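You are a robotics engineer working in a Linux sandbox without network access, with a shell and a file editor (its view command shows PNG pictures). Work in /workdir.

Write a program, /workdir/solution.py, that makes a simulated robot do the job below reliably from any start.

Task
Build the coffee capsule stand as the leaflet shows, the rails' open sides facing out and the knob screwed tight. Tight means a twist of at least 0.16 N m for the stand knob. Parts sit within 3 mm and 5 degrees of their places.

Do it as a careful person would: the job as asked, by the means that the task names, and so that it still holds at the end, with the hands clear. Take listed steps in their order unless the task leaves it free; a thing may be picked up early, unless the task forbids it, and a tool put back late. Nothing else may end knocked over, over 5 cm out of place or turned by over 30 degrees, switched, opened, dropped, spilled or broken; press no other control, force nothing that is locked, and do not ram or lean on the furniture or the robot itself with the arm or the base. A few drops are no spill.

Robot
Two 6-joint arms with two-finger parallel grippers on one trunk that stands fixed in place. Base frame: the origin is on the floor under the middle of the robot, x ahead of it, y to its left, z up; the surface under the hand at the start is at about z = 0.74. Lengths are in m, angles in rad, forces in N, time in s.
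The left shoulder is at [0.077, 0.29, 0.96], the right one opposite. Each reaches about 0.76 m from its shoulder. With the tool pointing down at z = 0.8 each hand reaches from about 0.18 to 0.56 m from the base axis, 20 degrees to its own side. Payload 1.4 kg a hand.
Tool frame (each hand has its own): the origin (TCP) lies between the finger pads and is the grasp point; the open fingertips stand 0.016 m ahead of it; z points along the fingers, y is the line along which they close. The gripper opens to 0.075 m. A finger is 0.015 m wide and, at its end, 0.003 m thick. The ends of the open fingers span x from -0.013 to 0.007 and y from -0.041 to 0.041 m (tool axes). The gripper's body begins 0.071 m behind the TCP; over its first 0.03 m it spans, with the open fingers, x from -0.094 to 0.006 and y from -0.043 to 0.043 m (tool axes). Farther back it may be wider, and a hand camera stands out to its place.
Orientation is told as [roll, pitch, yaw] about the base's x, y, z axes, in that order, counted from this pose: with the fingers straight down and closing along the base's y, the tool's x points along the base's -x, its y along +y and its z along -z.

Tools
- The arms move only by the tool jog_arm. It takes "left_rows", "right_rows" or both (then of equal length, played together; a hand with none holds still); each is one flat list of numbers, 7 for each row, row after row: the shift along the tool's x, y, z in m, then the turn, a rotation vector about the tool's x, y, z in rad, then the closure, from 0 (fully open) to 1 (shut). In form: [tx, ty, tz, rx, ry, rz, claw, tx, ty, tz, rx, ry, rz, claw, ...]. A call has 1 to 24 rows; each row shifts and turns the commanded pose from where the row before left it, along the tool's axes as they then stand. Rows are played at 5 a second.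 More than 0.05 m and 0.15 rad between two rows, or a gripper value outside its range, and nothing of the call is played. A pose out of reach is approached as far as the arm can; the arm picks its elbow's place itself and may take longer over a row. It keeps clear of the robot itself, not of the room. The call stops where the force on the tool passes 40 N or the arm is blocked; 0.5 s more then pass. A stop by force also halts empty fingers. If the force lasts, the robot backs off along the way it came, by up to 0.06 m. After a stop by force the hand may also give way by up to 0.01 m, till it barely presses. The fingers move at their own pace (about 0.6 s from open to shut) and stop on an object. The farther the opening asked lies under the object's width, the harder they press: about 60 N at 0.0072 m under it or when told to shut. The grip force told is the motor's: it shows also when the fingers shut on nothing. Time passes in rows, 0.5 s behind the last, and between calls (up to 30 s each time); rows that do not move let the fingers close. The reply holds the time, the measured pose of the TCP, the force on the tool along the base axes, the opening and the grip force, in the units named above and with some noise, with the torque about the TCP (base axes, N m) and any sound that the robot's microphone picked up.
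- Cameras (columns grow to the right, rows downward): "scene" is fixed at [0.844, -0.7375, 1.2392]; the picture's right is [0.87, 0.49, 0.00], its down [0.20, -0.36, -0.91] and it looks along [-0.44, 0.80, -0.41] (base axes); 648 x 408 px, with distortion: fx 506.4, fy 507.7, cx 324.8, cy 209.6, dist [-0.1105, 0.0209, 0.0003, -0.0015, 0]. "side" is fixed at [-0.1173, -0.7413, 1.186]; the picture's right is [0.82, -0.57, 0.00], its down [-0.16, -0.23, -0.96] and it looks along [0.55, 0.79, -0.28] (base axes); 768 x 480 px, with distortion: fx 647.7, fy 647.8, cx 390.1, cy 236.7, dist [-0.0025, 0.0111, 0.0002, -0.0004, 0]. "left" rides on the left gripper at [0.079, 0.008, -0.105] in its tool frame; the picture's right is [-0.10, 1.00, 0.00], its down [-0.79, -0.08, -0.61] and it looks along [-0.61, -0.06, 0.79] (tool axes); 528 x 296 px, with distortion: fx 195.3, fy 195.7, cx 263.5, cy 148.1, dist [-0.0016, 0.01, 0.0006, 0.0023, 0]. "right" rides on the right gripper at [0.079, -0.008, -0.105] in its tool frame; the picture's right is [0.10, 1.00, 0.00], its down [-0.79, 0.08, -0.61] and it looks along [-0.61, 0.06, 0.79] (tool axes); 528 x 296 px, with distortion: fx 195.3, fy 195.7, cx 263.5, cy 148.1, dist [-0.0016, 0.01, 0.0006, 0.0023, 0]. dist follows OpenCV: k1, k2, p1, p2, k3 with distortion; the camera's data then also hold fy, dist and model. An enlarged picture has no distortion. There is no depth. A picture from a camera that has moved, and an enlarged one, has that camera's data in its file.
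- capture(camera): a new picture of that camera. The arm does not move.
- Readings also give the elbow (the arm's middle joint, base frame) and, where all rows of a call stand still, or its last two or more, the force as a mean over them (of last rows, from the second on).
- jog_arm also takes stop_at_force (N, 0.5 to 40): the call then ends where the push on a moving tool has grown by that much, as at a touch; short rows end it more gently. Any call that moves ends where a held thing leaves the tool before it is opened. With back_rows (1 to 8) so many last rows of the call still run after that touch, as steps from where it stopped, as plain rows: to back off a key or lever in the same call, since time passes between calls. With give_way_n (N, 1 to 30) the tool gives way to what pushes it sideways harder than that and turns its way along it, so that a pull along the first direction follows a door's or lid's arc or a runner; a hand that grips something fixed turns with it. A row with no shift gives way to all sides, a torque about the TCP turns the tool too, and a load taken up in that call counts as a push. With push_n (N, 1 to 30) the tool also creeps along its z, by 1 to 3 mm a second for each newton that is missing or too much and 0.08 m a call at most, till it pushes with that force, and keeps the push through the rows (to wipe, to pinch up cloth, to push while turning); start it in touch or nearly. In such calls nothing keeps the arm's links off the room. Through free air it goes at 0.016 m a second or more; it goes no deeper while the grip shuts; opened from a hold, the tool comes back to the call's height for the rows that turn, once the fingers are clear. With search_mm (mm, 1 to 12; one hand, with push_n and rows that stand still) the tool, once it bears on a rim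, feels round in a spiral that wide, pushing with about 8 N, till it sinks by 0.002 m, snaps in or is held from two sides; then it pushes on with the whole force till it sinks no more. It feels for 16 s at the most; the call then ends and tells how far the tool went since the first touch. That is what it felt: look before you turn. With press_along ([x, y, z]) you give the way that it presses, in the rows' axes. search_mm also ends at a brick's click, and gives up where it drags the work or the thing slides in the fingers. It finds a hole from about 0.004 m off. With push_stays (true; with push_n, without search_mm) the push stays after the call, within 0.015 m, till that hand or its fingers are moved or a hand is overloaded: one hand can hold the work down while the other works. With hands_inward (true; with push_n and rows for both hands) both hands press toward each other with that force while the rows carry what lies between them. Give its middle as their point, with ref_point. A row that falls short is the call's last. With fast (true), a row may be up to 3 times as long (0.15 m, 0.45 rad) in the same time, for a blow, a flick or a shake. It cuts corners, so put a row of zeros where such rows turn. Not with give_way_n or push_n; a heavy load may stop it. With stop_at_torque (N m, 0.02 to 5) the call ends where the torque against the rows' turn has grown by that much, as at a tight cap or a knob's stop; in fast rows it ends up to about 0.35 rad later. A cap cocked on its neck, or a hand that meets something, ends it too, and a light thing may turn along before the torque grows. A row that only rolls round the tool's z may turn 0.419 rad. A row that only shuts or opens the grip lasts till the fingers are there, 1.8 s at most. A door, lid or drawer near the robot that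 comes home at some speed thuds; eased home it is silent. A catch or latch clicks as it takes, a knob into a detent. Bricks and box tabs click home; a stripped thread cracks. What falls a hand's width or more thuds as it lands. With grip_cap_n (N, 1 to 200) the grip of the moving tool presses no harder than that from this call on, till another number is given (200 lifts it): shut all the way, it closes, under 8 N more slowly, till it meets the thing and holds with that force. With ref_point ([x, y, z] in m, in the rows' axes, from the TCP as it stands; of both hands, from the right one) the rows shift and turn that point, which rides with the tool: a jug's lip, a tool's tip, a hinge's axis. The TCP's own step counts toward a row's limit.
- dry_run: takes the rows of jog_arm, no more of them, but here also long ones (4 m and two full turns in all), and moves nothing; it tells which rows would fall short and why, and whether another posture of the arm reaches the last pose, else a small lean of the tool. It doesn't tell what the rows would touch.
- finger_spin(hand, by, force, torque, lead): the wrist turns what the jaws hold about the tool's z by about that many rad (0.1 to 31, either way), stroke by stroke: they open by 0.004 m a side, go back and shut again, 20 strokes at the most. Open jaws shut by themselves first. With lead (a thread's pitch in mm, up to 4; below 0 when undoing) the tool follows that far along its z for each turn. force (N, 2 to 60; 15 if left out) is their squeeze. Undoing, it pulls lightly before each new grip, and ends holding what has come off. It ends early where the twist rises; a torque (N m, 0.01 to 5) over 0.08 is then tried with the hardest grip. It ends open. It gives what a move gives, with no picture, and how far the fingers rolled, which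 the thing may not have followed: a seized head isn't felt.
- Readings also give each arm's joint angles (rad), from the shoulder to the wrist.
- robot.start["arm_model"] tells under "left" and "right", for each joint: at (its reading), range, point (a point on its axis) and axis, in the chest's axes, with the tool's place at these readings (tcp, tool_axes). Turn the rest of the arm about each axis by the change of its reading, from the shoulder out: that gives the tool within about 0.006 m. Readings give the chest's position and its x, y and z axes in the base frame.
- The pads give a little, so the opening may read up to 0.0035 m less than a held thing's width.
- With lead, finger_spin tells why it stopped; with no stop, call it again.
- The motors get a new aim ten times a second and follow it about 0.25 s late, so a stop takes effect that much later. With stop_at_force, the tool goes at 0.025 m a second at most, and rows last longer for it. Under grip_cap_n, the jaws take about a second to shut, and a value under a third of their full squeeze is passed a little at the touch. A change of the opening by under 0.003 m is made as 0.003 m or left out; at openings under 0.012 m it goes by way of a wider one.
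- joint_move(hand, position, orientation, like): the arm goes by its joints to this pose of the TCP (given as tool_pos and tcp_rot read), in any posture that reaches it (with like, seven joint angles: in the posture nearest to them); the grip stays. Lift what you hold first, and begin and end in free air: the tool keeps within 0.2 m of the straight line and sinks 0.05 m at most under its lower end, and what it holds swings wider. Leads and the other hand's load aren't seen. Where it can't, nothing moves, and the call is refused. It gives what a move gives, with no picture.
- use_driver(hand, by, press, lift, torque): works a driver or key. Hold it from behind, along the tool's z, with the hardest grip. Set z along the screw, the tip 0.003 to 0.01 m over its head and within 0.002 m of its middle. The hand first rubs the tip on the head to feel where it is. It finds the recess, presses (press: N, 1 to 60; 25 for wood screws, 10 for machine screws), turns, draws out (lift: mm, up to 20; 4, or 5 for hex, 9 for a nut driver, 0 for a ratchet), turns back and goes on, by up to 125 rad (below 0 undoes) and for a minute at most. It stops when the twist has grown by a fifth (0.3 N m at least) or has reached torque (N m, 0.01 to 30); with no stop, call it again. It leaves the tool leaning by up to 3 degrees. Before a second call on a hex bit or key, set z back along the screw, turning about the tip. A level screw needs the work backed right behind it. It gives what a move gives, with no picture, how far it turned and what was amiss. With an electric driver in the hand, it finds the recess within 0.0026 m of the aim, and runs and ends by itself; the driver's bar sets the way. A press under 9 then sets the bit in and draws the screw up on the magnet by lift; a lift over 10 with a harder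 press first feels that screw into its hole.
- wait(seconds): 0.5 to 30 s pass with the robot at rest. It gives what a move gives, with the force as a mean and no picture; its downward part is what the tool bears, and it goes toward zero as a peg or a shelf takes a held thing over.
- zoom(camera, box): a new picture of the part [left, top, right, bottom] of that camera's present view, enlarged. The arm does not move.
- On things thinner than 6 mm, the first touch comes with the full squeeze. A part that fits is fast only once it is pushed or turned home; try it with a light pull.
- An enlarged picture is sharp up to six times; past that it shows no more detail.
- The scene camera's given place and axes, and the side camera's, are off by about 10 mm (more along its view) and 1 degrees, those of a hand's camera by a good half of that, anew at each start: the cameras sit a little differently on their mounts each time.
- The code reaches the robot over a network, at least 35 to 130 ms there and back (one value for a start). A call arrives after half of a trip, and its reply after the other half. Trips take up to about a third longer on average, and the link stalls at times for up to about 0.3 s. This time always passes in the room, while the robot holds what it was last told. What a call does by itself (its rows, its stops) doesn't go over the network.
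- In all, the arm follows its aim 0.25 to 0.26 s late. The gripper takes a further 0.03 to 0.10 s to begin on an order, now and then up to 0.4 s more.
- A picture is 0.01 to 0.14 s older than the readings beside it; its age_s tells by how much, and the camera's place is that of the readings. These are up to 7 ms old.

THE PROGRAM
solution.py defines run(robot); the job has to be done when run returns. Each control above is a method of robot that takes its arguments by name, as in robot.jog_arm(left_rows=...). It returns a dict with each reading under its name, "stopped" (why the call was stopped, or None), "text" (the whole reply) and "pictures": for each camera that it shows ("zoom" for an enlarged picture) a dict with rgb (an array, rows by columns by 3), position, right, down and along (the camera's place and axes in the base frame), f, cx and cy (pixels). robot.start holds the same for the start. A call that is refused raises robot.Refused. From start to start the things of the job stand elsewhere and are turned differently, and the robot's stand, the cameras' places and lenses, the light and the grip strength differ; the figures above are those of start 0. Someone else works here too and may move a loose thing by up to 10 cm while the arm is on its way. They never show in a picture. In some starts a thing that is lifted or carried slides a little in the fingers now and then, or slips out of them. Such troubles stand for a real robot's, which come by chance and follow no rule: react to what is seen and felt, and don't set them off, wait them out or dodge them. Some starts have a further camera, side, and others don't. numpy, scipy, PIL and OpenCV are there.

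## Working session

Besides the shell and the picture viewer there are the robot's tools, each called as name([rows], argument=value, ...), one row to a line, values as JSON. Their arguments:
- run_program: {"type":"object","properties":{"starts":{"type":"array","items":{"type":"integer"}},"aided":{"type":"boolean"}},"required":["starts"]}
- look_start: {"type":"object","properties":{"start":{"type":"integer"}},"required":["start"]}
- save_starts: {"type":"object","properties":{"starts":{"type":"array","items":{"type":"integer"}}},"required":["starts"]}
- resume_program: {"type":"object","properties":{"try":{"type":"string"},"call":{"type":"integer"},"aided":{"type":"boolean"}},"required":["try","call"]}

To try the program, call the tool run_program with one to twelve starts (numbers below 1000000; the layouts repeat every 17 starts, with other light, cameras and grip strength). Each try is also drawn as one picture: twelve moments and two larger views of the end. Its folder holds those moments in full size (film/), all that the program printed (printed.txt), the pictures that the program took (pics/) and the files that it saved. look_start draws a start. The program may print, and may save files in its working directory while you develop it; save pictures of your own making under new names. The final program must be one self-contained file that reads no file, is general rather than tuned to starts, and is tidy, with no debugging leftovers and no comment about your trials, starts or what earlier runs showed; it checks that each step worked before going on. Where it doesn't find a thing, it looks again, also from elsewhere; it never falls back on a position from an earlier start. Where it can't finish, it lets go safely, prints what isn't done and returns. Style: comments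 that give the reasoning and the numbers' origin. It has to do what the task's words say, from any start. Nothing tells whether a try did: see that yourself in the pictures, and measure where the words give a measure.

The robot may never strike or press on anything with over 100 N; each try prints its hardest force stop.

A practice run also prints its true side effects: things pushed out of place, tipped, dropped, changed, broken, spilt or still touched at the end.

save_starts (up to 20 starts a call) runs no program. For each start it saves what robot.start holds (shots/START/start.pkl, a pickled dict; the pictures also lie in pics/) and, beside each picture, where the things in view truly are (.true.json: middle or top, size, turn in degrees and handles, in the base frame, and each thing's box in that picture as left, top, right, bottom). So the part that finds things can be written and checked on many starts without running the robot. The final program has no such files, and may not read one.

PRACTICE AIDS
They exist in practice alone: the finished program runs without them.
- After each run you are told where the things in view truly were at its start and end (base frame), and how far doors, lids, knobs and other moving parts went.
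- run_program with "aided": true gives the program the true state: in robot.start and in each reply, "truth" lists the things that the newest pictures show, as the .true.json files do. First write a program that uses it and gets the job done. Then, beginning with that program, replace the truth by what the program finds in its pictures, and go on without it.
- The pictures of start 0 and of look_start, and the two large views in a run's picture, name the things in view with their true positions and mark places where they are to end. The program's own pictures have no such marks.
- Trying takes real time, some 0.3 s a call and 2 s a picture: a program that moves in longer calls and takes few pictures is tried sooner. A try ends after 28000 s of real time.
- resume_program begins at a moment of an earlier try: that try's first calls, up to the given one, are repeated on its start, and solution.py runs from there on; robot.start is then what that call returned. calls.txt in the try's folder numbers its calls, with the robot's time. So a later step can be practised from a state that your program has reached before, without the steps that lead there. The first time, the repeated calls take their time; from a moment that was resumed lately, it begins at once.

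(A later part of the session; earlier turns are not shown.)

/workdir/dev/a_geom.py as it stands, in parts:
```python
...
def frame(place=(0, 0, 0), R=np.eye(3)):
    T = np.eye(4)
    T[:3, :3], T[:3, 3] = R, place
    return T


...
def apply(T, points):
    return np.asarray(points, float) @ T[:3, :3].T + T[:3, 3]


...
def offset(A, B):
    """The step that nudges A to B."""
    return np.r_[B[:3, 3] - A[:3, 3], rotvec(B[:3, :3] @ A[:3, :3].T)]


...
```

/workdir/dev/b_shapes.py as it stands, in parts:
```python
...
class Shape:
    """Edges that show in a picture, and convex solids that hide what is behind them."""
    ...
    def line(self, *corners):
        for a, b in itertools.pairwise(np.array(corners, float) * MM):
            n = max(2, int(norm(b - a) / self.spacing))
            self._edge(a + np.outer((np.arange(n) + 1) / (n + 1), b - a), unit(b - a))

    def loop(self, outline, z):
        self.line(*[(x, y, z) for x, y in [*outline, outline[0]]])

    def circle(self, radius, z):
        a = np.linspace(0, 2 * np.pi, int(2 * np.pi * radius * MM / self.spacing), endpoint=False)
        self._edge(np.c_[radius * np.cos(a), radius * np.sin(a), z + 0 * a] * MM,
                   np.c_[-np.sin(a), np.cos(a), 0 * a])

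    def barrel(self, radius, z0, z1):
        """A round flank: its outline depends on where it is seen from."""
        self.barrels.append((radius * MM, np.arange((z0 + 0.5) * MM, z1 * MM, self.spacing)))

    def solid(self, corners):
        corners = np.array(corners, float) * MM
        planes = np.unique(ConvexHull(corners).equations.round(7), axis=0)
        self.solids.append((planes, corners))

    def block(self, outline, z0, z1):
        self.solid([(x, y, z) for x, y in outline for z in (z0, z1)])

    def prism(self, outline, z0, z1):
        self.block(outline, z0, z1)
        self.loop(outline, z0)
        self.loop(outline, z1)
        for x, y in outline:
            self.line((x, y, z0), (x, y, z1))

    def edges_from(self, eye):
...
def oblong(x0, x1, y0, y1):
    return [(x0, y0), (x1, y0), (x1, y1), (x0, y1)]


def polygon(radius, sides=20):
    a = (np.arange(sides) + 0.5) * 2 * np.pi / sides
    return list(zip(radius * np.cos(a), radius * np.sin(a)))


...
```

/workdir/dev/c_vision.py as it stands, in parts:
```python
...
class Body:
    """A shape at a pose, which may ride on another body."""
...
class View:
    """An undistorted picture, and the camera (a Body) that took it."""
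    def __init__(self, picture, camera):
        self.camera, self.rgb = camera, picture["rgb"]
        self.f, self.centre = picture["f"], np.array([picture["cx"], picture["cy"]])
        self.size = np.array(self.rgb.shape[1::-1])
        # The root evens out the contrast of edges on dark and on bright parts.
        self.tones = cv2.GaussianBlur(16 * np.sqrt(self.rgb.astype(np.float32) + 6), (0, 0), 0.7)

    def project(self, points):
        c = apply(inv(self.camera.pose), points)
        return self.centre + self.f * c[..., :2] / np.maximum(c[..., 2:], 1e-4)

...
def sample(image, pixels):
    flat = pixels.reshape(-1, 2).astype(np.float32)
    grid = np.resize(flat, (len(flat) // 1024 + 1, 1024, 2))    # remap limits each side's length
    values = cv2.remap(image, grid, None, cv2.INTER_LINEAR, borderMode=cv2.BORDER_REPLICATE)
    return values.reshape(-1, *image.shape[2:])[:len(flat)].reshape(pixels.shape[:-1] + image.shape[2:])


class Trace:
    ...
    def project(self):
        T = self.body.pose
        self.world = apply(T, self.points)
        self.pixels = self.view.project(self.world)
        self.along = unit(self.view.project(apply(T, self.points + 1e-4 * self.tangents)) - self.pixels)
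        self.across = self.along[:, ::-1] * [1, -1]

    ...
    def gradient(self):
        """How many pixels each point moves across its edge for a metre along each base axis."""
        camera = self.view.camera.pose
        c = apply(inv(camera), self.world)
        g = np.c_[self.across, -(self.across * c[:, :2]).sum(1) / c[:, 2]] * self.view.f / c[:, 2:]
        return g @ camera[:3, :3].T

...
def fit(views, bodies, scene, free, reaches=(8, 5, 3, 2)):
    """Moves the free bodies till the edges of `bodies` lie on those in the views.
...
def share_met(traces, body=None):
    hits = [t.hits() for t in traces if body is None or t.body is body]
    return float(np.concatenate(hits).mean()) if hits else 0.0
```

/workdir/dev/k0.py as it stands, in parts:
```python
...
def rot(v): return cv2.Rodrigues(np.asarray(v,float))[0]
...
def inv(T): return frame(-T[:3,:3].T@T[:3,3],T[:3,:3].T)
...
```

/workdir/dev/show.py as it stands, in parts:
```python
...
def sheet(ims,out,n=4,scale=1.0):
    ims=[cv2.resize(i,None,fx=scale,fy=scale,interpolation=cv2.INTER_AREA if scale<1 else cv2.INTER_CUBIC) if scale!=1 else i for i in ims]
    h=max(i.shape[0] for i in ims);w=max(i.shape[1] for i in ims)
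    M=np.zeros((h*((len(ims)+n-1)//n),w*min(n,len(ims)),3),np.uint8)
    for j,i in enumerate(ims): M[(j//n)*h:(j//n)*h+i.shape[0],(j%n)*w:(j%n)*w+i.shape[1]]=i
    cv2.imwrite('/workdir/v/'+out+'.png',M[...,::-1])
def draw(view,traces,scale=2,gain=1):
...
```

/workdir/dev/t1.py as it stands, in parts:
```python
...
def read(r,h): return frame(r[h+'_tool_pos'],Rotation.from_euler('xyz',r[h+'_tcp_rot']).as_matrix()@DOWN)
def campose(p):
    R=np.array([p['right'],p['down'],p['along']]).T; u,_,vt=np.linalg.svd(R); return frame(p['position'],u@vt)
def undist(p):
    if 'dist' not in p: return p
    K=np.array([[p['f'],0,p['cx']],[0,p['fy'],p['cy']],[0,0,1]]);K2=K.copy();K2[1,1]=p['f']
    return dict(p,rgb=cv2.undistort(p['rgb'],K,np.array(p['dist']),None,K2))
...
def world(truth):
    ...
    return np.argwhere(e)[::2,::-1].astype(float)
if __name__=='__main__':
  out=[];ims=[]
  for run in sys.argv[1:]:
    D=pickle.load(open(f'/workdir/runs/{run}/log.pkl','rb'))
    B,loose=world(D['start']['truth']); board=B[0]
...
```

View /workdir/v/a.png

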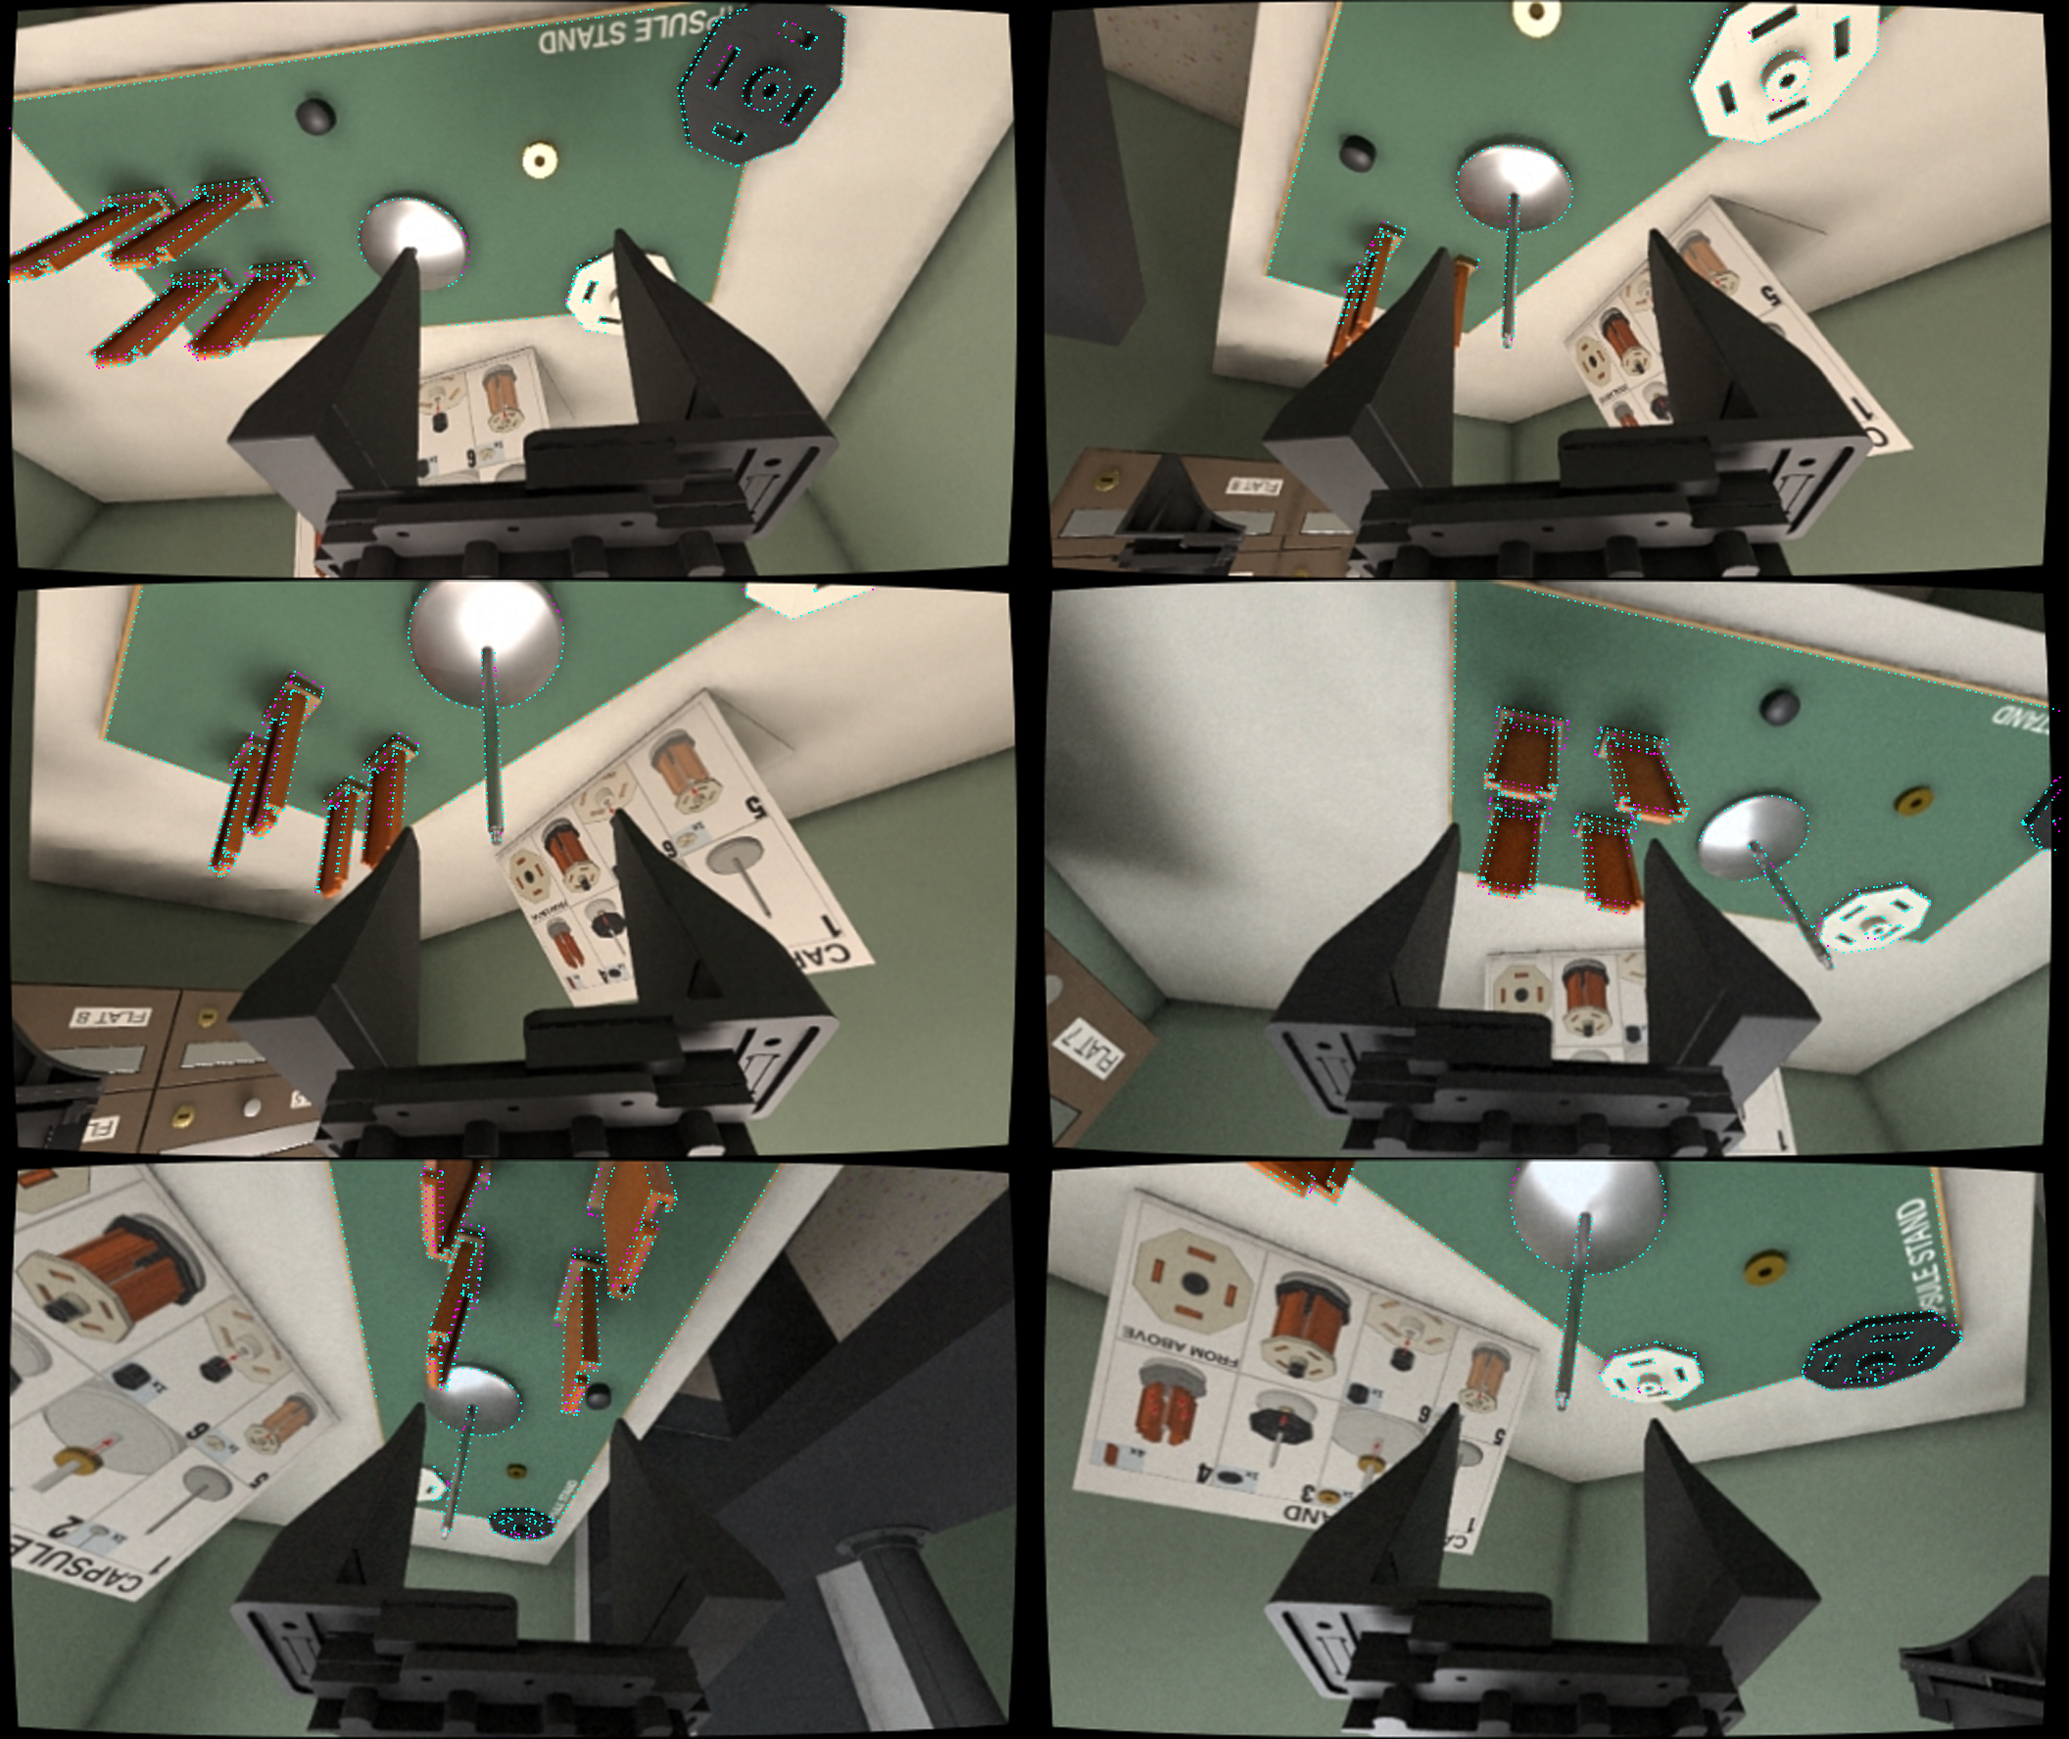

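```bash
cd /workdir; cat > solution.py <<'E'
import numpy as np, cv2, pickle
def proj(p,X):
    R=np.array([p['right'],p['down'],p['along']]);c=R@(np.array(X)-p['position'])
    K=np.array([[p['f'],0,p['cx']],[0,p.get('fy',p['f']),p['cy']],[0,0,1]])
    uv,_=cv2.projectPoints(c[None],np.zeros(3),np.zeros(3),K,np.array(p.get('dist',np.zeros(5)),float))
    return uv.ravel(),c[2]
def run(robot):
    S=robot.start; T={}; log=[]
    for t in S['truth']: T.setdefault(t['name'],[]).append(np.array(t['centre']))
    def z(cam,X,size,tag):
        p=S['pictures'][cam]; (u,v),d=proj(p,X); r=max(size/2*p['f']/d,p['rgb'].shape[0]/12)
        try: log.append(dict(cam=cam,tag=tag,p=robot.zoom(camera=cam,box=[u-r,v-r,u+r,v+r])['pictures']['zoom']))
        except robot.Refused as e: pass
    F=T['capsule stand foot'][0]
    for cam in ['scene','side']:
        z(cam,F+[0,0,.075],.06,'tip'); z(cam,F+[0,0,-.08],.14,'foot')
        for R in T['capsule rail']:
            z(cam,R+[0,0,.055],.08,'railtop'); z(cam,R+[0,0,-.055],.08,'holder')
        for x in(-.18,.12):
            for y in(-.34,.34): z(cam,[F[0]+x,F[1]+y,.752],.1,'corner')
        z(cam,T['stand knob'][0],.05,'knob'); z(cam,T['thrust bearing'][0],.05,'ring'); z(cam,T['cream stand disc'][0],.14,'cream');z(cam,T['black stand disc'][0],.14,'black')
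    r=robot.zoom(camera='left',box=[0,0,528,296]); print(r['text'],{k:(v if k!='rgb' else v.shape) for k,v in r['pictures']['zoom'].items()})
    pickle.dump(dict(log=log,start=robot.start),open('log.pkl','wb'))
E
```

```text
(no output)
```

run_program(starts=[12,13], aided=true)

```text
start 12: the program ran to its end; ended at 3 s after 37 calls; force stops 0; side effects: none; picture: runs/006_start12/film.png
truly, at the start (base frame, m): thrust bearing middle [0.381, 0.146, 0.756], turned 109.0 degrees; black stand disc middle [0.339, 0.338, 0.764], turned -28.0 degrees; capsule rail middle [0.478, -0.17, 0.821], turned -90.0 degrees; capsule rail middle [0.478, -0.27, 0.821], turned -90.0 degrees; capsule rail middle [0.378, -0.17, 0.821], turned -90.0 degrees; capsule rail middle [0.378, -0.27, 0.821], turned -90.0 degrees; cream stand disc middle [0.555, 0.231, 0.764], turned -18.0 degrees; stand knob middle [0.318, -0.05, 0.763], turned -132.0 degrees; capsule stand foot middle [0.46, 0.0, 0.845], turned -90.0 degrees; green work board middle [0.43, 0.0, 0.752], turned -90.0 degrees
truly, at the end (base frame, m): thrust bearing middle [0.381, 0.146, 0.756], turned 109.0 degrees; black stand disc middle [0.339, 0.338, 0.764], turned -28.0 degrees; capsule rail middle [0.478, -0.17, 0.821], turned -90.0 degrees; capsule rail middle [0.478, -0.27, 0.821], turned -90.0 degrees; capsule rail middle [0.378, -0.17, 0.821], turned -90.0 degrees; capsule rail middle [0.378, -0.27, 0.821], turned -90.0 degrees; cream stand disc middle [0.555, 0.231, 0.764], turned -18.0 degrees; stand knob middle [0.318, -0.05, 0.763], turned -132.0 degrees; capsule stand foot middle [0.46, 0.0, 0.845], turned -90.0 degrees; green work board middle [0.43, 0.0, 0.752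], turned -90.0 degrees
1.01 times; it has an f, cx and cy of its own {'position': array([0.2212, 0.1552, 1.1318]), 'right': array([ 0.0963,  0.9953, -0.008 ]), 'down': array([ 0.7871, -0.0712,  0.6127]), 'along': array([ 0.6092, -0.0653, -0.7903]), 'f': 196.3, 'cx': 265.5, 'cy': 148.3, 'age_s': 0.039, 'rgb': (296, 528, 3)}

start 13: the program ran to its end; ended at 2 s after 37 calls; force stops 0; side effects: none; picture: runs/006_start13/film.png
truly, at the start (base frame, m): thrust bearing middle [0.337, 0.142, 0.756], turned -14.0 degrees; black stand disc middle [0.38, 0.319, 0.764], turned 106.0 degrees; capsule rail middle [0.528, -0.07, 0.821], turned -90.0 degrees; capsule rail middle [0.528, -0.17, 0.821], turned -90.0 degrees; capsule rail middle [0.428, -0.07, 0.821], turned -90.0 degrees; capsule rail middle [0.428, -0.17, 0.821], turned -90.0 degrees; cream stand disc middle [0.572, 0.271, 0.764], turned -37.0 degrees; stand knob middle [0.373, 0.065, 0.763], turned -55.0 degrees; capsule stand foot middle [0.51, 0.1, 0.845], turned -90.0 degrees; green work board middle [0.48, 0.1, 0.752], turned -90.0 degrees; letter box door of flat 8 middle [0.342, -0.496, 1.007], turned to 0.0 degrees (shut 0.0, open 88.0); letter flap of flat 8 middle [0.342, -0.496, 1.04], turned to -0.0 degrees (shut 0.0, open 80.0); letter box door of flat 6 middle [0.342, -0.496, 1.132], turned to 0.0 degrees (shut 0.0, open 88.0)
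truly, at the end (base frame, m): thrust bearing middle [0.337, 0.142, 0.756], turned -14.0 degrees; black stand disc middle [0.38, 0.319, 0.764], turned 106.0 degrees; capsule rail middle [0.528, -0.07, 0.821], turned -90.0 degrees; capsule rail middle [0.528, -0.17, 0.821], turned -90.0 degrees; capsule rail middle [0.428, -0.07, 0.821], turned -90.0 degrees; capsule rail middle [0.428, -0.17, 0.821], turned -90.0 degrees; cream stand disc middle [0.572, 0.271, 0.764], turned -37.0 degrees; stand knob middle [0.373, 0.065, 0.763], turned -55.0 degrees; capsule stand foot middle [0.51, 0.1, 0.845], turned -90.0 degrees; green work board middle [0.48, 0.1, 0.752], turned -90.0 degrees; letter box door of flat 8 middle [0.342, -0.496, 1.007], turned to 0.0 degrees (shut 0.0, open 88.0); letter flap of flat 8 middle [0.342, -0.496, 1.04], turned to -0.0 degrees (shut 0.0, open 80.0); letter box door of flat 6 middle [0.342, -0.496, 1.132], turned to 0.0 degrees (shut 0.0, open 88.0)
truly, parts that move: letter box door of flat 8 turns from 0 (shut) to 88 (open) degrees: 0 at the start, 0 to 0 on the way, 0 at the end; letter flap of flat 8 turns from 0 (shut) to 80 (open) degrees: -0 at the start, -0 to -0 on the way, -0 at the end; letter box door of flat 6 turns from 0 (shut) to 88 (open) degrees: 0 at the start, 0 to 0 on the way, 0 at the end
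1.01 times; it has an f, cx and cy of its own {'position': array([0.2498, 0.2275, 1.0819]), 'right': array([0.0944, 0.9955, 0.0056]), 'down': array([ 0.785 , -0.078 ,  0.6146]), 'along': array([ 0.6122, -0.0536, -0.7888]), 'f': 196.3, 'cx': 265.5, 'cy': 148.3, 'age_s': 0.035, 'rgb': (296, 528, 3)}
```

```bash
cd /workdir/dev; cat > t2.py <<'E'
exec(open('/workdir/dev/t1.py').read().split("if __name__")[0])
from scipy.spatial import cKDTree
P0=dict(m0=-186,m1=126,m2=346,fr=60,fz=12,fb=2,rodr=5,rod0=14,sh=175,sh2=176,shr=4,tip=186,tipr=2,hx0=-12,hx1=12,hy=32,hz=12,hX=20,
 half=57.5,back=4,front=-8,w=26,lip=20,lipx=-5,inner=23,plate=1.5,tx=4,ty=15,tz=64.5,nx=1.5,ny=12.5,top=67.5,
 dr=62,dz=10,s0=35.5,s1=44.5,sy=15.5,hub=15,hubz=25,hole=5.5,rr=16,rz=9,rz1=6,rhole=5.5,kr=14,kz=17,kt=7,ktz=22)
def shapes(p):
    globals().update(p); S={}
    s=S['mat']=Shape(1); s.loop(oblong(m0,m1,-m2,m2),0)
    s=S['foot']=Shape(.4); s.circle(fr,fz); s.circle(fr,fb); s.block(polygon(fr,32),0,fz); s.barrel(rodr,15,sh); s.block(polygon(rodr,12),12,sh); s.circle(rodr,rod0); s.circle(rodr,sh); s.circle(shr,sh2); s.circle(tipr,tip); s.block(polygon(3,12),sh,tip-1)
    s=S['holder']=Shape(.7); s.prism(oblong(hx0,hx1,-hy,hy),0,hz)
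    s=S['rail']=Shape(.5)
    section=[(back,-w),(back,w),(front,w),(front,lip),(lipx,lip),(lipx,inner),(plate,inner),(plate,-inner),(lipx,-inner),(lipx,-lip),(front,-lip),(front,-w)]
    s.block(oblong(plate,back,-w,w),-half,half)
    for side in(-1,1):
        s.block(oblong(front,back,inner*side,w*side),-half,half); s.block(oblong(front,lipx,lip*side,w*side),-half,half)
        for x,y in((back,w),(front,w),(front,lip)): s.line((x,y*side,-half),(x,y*side,half))
        s.loop(section,half*side); wide,narrow=oblong(-tx,tx,-ty,ty),oblong(-nx,nx,-ny,ny)
        s.prism(wide,half*side,tz*side); s.loop(narrow,top*side); s.solid([(*c,tz*side) for c in wide]+[(*c,top*side) for c in narrow])
    s=S['black stand disc']=S['cream stand disc']=Shape(.7); s.prism(polygon(dr/np.cos(np.pi/8),8),0,dz)
    for k in range(4):
        turn=rot([0,0,k*np.pi/2])[:2,:2]; s.loop([turn@c for c in oblong(s0,s1,-sy,sy)],dz)
    for r,z in((hub,dz),(hub,hubz),(hole,hubz)): s.circle(r,z)
    s.barrel(hub,dz,hubz); s.block(polygon(hub),9,hubz)
    s=S['thrust bearing']=Shape(.4)
    for r,z in((rr,0),(rr,rz),(rr,rz1),(rhole,rz)): s.circle(r,z)
    s.block(polygon(rr),0,rz)
    s=S['stand knob']=Shape(.4); s.circle(kr,0); s.circle(kr,kz); s.barrel(kr,0,kz); s.block(polygon(kr),0,kz); s.circle(kt,ktz); s.solid([(*c,kz) for c in polygon(kr)]+[(*c,ktz) for c in polygon(kt)])
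    return S
sets=[]
for run in ['006_start12','006_start13']:
    D=pickle.load(open(f'/workdir/runs/{run}/log.pkl','rb')); B,loose=world(D['start']['truth']); views=[]; free={}
    for cam in('scene','side'):
        p=D['start']['pictures'][cam]; T=campose(p); c=Body('cam',None,T.copy()); v=View(undist(p),c); best=(0,)
        for a,b in itertools.product((-.015,0,.015),repeat=2):
            c.local=T@frame(R=rot([a,b,0])); tr=fit([v],B+loose[:2],B[1:]+loose,{c:(T,[.02]*3+[.03]*3)},(10,6,4,3,2,1.5)); best=max(best,(share_met(tr),a,b,c.local))
        c.local=best[3]; free[c]=(T,[.02]*3+[.03]*3)
        for e in D['log']:
            if e['cam']==cam: views.append(View(dict(e['p'],cx=e['p']['cx']-.5,cy=e['p']['cy']-.5),c)); views[-1].tag=e['tag']
    for b in loose: free[b]=(b.local.copy(),[.0005,.0005,1e-5,1e-4,1e-4,.01])
    sets.append((B+loose,views,free))
p=dict(P0); keys=[k for k in p if k not in('hX',)]
for it,rs in enumerate([(12,8),(8,6),(6,5),(4,4),(3,3),(2,2)]):
    S=shapes(p); TR=[]
    for B,views,free in sets:
        for b in B: b.shape=S[b.name]
        tr=fit(views,B,B[1:],free,rs); TR+=tr
    def resid(S):
        out=[]
        for t in TR:
            pts,tan,lab=S[t.body.name].edges_from(apply(inv(t.body.pose),t.view.camera.place))
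            i=cKDTree(np.c_[pts,lab]).query(np.c_[t.points,t.labels])[1]
            out.append(((t.found-t.view.project(apply(t.body.pose,pts[i]-tan[i]*((pts[i]-t.points)*tan[i]).sum(1)[:,None])))*t.across).sum(1))
        return np.concatenate(out)
    r0=resid(S); wt=np.concatenate([t.weight for t in TR])/(1+(r0/(.5*rs[1]))**2)**2
    J=np.array([(resid(shapes({**p,k:p[k]+.05}))-r0)/.05 for k in keys]).T
    cams=[c for _,_,f in sets for c in f if c.name=='cam']
    Jc=np.vstack([np.hstack([(t.view.camera is c)*np.c_[t.gradient(),np.cross(t.world-c.place,t.gradient())]*MM for c in cams]) for t in TR]); J=np.c_[J,Jc]
    H=J.T@(wt[:,None]*J)+np.eye(J.shape[1])*np.r_[[2]*len(keys),[.001]*24]; d=-np.linalg.solve(H,J.T@(wt*r0))
    for k,x in zip(keys,d): p[k]+=x
print({k:round(float(p[k]),2) for k in keys})
V=[v for s in sets for v in s[1]]
sel=[v for v in V[:18] if v.tag in('tip','foot','knob','ring')]+[V[4],V[5],V[12],V[36+5],V[36+16]]
sheet([draw(v,TR,1,1.3) for v in sel],'a',3)
E
time python3 t2.py
```

```text
{'m0': -186.02, 'm1': 125.94, 'm2': 345.99, 'fr': 59.96, 'fz': 11.95, 'fb': 1.93, 'rodr': 4.97, 'rod0': 16.0, 'sh': 176.27, 'sh2': 176.19, 'shr': 4.26, 'tip': 186.31, 'tipr': 2.02, 'hx0': -10.81, 'hx1': 13.84, 'hy': 29.88, 'hz': 11.6, 'half': 57.52, 'back': 3.87, 'front': -7.36, 'w': 25.84, 'lip': 19.57, 'lipx': -4.53, 'inner': 23.06, 'plate': 3.87, 'tx': 4.04, 'ty': 14.0, 'tz': 64.65, 'nx': 2.27, 'ny': 12.26, 'top': 67.69, 'dr': 62.06, 'dz': 10.76, 's0': 35.51, 's1': 44.48, 'sy': 14.48, 'hub': 14.96, 'hubz': 24.91, 'hole': 5.41, 'rr': 15.96, 'rz': 8.95, 'rz1': 5.85, 'rhole': 5.4, 'kr': 14.02, 'kz': 17.92, 'kt': 7.76, 'ktz': 22.81}
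real	1m2.696s
user	1m6.790s
sys	0m0.568s
```

View /workdir/v/a.png

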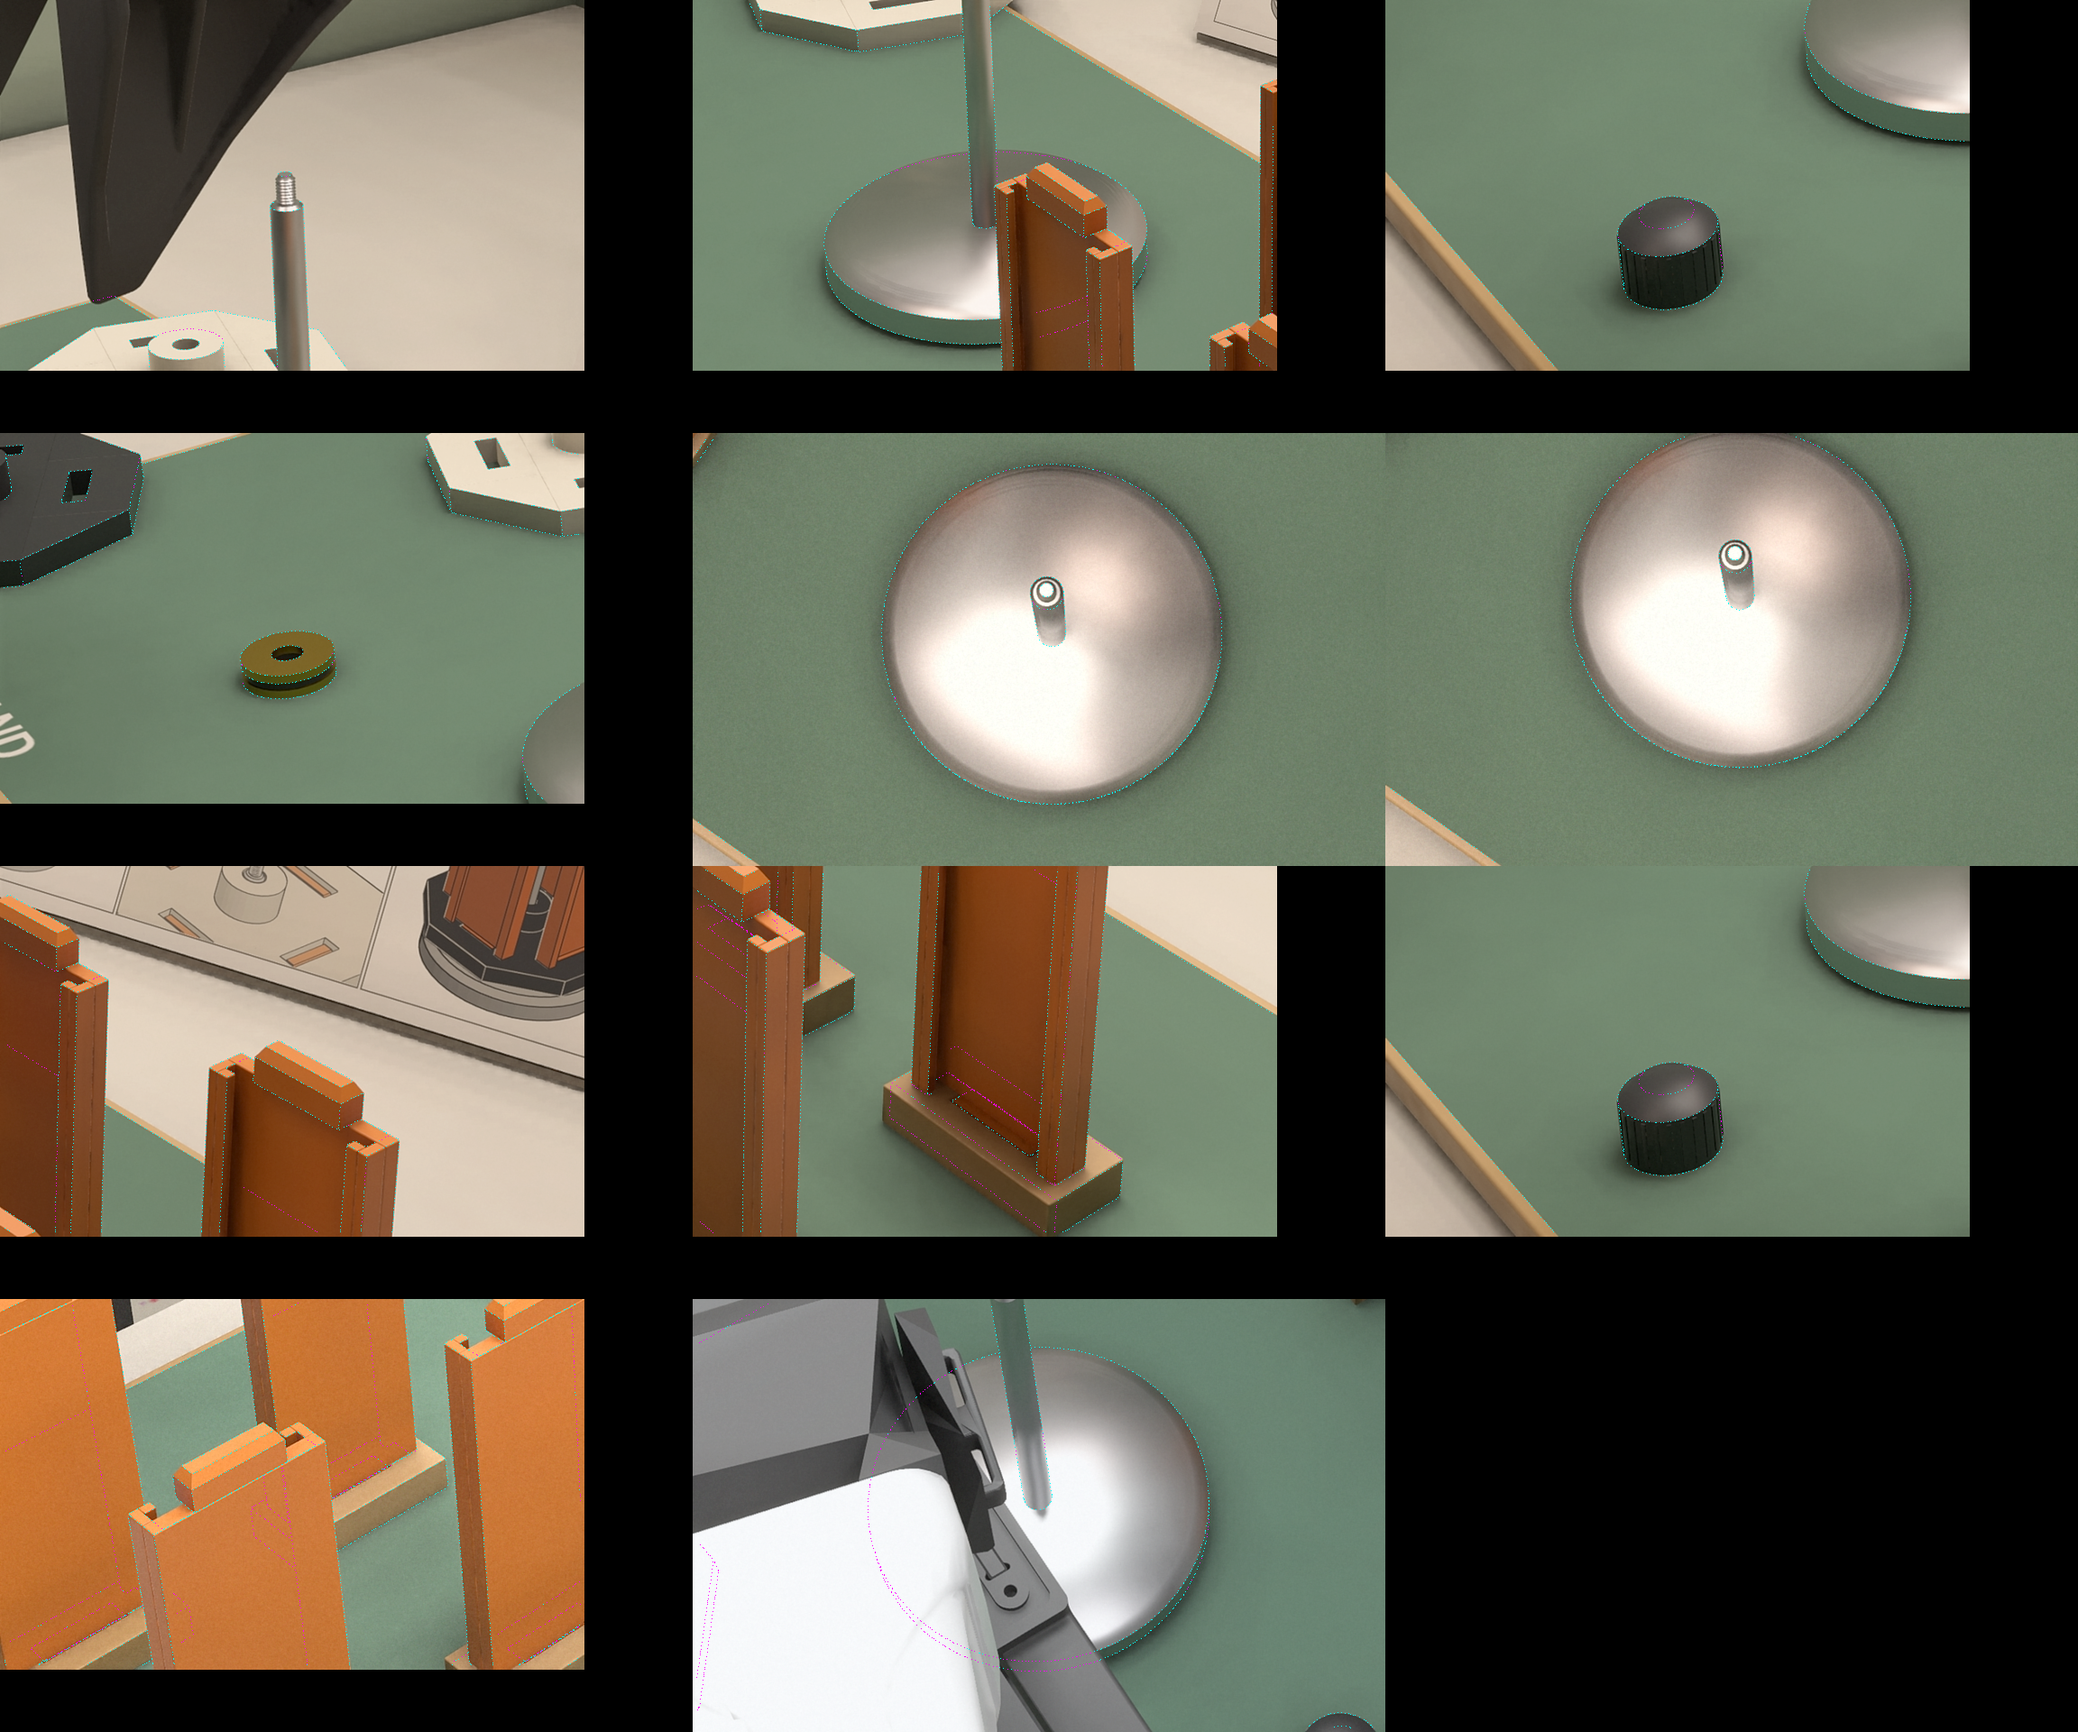

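```bash
cd /workdir/dev; cat > t3.py <<'E'
exec(open('/workdir/dev/t1.py').read().split("if __name__")[0])
ims=[]
for run in ['005_start3','005_start12']:
    L=pickle.load(open(f'/workdir/runs/{run}/log.pkl','rb'))['log']
    e=L[45]; c=Body('c',None,campose(e['p'])); v=View(e['p'],c); T=read(e['r'],'right')
    X,Z=np.meshgrid(np.arange(-110,30,.25),np.arange(-90,40,.25))
    P=apply(T,np.dstack([X,X*0+38,Z])*MM); im=sample(v.rgb,v.project(P)); im=(255*(im/255.)**.5).astype(np.uint8)
    im[::40,::4]=(255,0,0); im[::4,::40]=(255,0,0); ims.append(im)
    # pixel convention
    for i in (14,16,36,38):
        a=View(undist(L[i]['p']),c); b=View(L[i+1]['p'],c)
        g=np.dstack(np.meshgrid(np.arange(528),np.arange(296))).astype(float)
        w=sample(a.rgb,a.centre+(g-b.centre)*a.f/b.f).astype(np.float32).mean(2)
        _,M=cv2.findTransformECC(cv2.GaussianBlur(b.rgb.astype(np.float32).mean(2),(0,0),2),w,np.eye(2,3,dtype=np.float32),cv2.MOTION_AFFINE)
        print(b.f/a.f,M[0,0]*100,M[1,1]*100,M@[264,148,1]-[264,148])
sheet(ims,'a',2)
E
python3 t3.py
```

```text
3.1059907834101383 100.029305 100.11226 [-0.88 -0.61]
3.1059907834101383 100.0195 100.111534 [-0.85 -0.62]
3.1059907834101383 100.093056 99.95839 [-0.82 -0.79]
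3.1059907834101383 99.995804 100.04183 [-0.82 -0.66]
3.1059907834101383 100.12298 99.98415 [-0.89 -0.63]
3.1059907834101383 100.0095 100.17917 [-1.01 -0.37]
3.1059907834101383 100.024864 100.16043 [-0.89 -0.56]
3.1059907834101383 99.91233 100.282585 [-0.91 -0.49]
```

View /workdir/v/a.png

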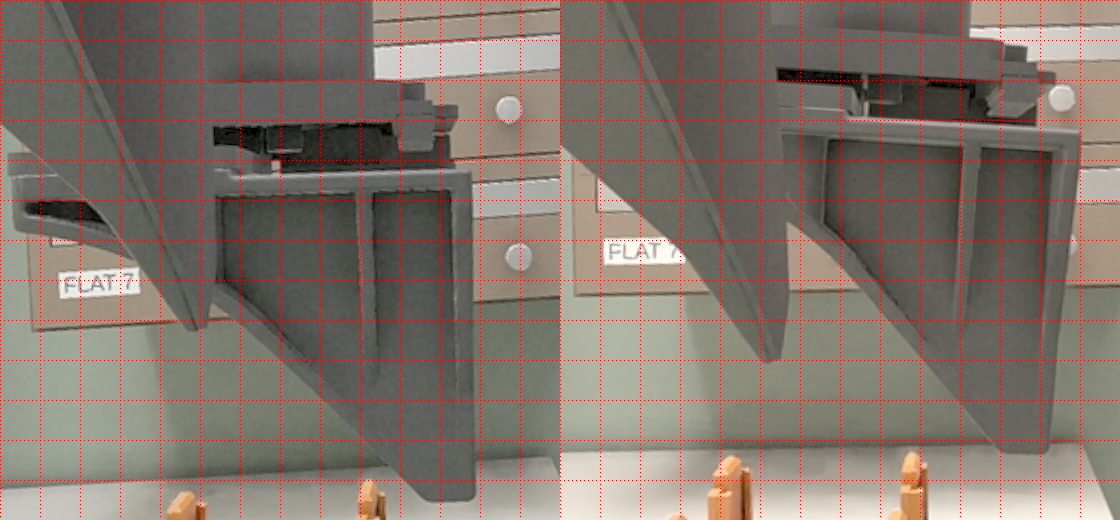

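```bash
cd /workdir/dev; sed -i 's|np.array(\[picture\["cx"\], picture\["cy"\]\])|np.array([picture["cx"], picture["cy"]]) - 0.5|' c_vision.py; cat > t4.py <<'E'
exec(open('/workdir/dev/t1.py').read().split("if __name")[0])
from scipy.spatial import cKDTree
P0=dict(t0=2.2,z1=-2,t1=6.5,t2=20,xd=-5.5,ye=0,yf=1,g0=0)
def hs(p,w):
    globals().update(p); s=Shape(.4)
    for g in(-1,1):
        Q=lambda x,t,z:(x,g*(w/2+g0+t),z)
        s.line(Q(6.5,t0,15),Q(6.5,t1,z1),Q(6.5,t2,-30)); s.line(Q(5.5,0,16),Q(xd+1,0,16)); s.line(Q(xd-.84,0,15),Q(xd-.84*20,ye,-4),Q(xd-.84*40,yf,-24)); s.line(Q(6,0.1,15.8),Q(6,1.6,15.8))
        s.solid([Q(x,t,z) for x0,x1,th,z in [(-4,5,1,15),(-18,6,6,-3),(-35,6,18,-30)] for x in(x0,x1) for t in(1.5,th)])
    return s
sets=[]
for run in ['005_start3','005_start7','005_start12']:
    L=pickle.load(open(f'/workdir/runs/{run}/log.pkl','rb'))['log']
    for h in('left','right'):
        E=[e for e in L if e['tag']=='fingz' and e['h']==h]; M=inv(read(E[0]['r'],h))@campose(E[0]['p'])
        c=Body('c',None,M.copy()); sets.append((c,M,[(View(e['p'],c),Body('h',None,frame()),e['r'][h+'_grip_width']/MM) for e in E]))
        print([w for _,_,w in sets[-1][2]])
Tr=Trace
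def Trace(v,b,scene):
    t=Tr(v,b,[b])
    if b.view is not v: t.points=t.points[:0]
    return t
p=dict(P0); keys=list(p)
for it,rs in enumerate([(40,30,20,15,10,8),(8,6),(6,5),(4,4),(3,3),(2,2),(2,2),(2,2)]):
    TR=[]
    for c,M,vs in sets:
        for v,b,w in vs: b.shape=hs(p,w); b.view=v; b.w=w
        TR+=fit([v for v,_,_ in vs],[b for _,b,_ in vs],[],{c:(M,[.004]*3+[.008]*3)},rs)
    if it==0: continue
    def resid(p):
        out=[]
        for t in TR:
            pts,tan,lab=hs(p,t.body.w).edges_from(np.zeros(3)); i=cKDTree(np.c_[pts,lab]).query(np.c_[t.points,t.labels])[1]
            out.append(((t.found-t.view.project(pts[i]-tan[i]*((pts[i]-t.points)*tan[i]).sum(1)[:,None]))*t.across).sum(1))
        return np.concatenate(out)
    r0=resid(p); wt=np.concatenate([t.weight for t in TR])/(1+(r0/(.5*rs[1]))**2)**2
    J=np.array([(resid({**p,k:p[k]+.05})-r0)/.05 for k in keys]).T
    cams=[s[0] for s in sets]
    Jc=np.vstack([np.hstack([(t.view.camera is c)*np.c_[t.gradient(),np.cross(t.world-c.place,t.gradient())]*MM for c in cams]) for t in TR]); J=np.c_[J,Jc]
    st=np.r_[[.3]*len(keys),([1/16]*3+[1/64]*3)*6]; cur=np.r_[np.zeros(len(keys)),np.concatenate([offset(M,c.local)/MM for c,M,_ in sets])]
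    d=-np.linalg.solve(J.T@(wt[:,None]*J)+np.diag(st),J.T@(wt*r0)+st*cur)
    for k,x in zip(keys,d): p[k]+=x
print({k:round(float(p[k]),2) for k in keys},share_met(TR))
for c,M,_ in sets: d=offset(M,c.local); print(d[:3]/MM,d[3:]/DEG,np.sqrt(np.diag(c.doubt))/np.r_[[MM]*3,[DEG]*3])
sheet([draw(sets[i][2][j][0],TR,1,1.3) for i,j in[(0,0),(1,1),(2,2),(3,0),(5,0),(5,3)]],'a',3)
E
time python3 t4.py
```

```text
[75.1, 52.9, 30.0, 0.0]
[75.1, 52.9, 30.0, 0.0]
[75.0, 53.0, 30.0, 0.0]
[75.0, 53.0, 30.0, 0.0]
[75.0, 53.0, 30.099999999999998, 0.0]
[75.0, 53.0, 30.099999999999998, 0.0]
{'t0': 2.48, 'z1': -11.84, 't1': 7.37, 't2': 14.92, 'xd': -6.01, 'ye': 0.22, 'yf': 1.53, 'g0': 0.07} 0.8305122494432071
[-4.79 -0.63  2.33] [-0.04  0.72 -0.22] [0.14 0.15 0.12 0.04 0.09 0.06]
[-2.66  1.25 -1.46] [0.03 0.76 0.46] [0.15 0.16 0.13 0.04 0.09 0.06]
[1.38 2.22 4.71] [ 0.17  1.14 -0.36] [0.15 0.16 0.13 0.04 0.09 0.07]
[-4.7  -1.6   8.07] [ 0.01  0.69 -0.28] [0.13 0.14 0.11 0.04 0.08 0.06]
[-2.89 -0.17 -3.48] [-0.52  0.28 -0.11] [0.15 0.15 0.12 0.04 0.08 0.06]
[ 3.55 -1.39 -7.73] [-0.08  0.95  0.13] [0.17 0.18 0.15 0.05 0.1  0.07]
real	0m2.798s
user	0m3.624s
sys	0m0.068s
```

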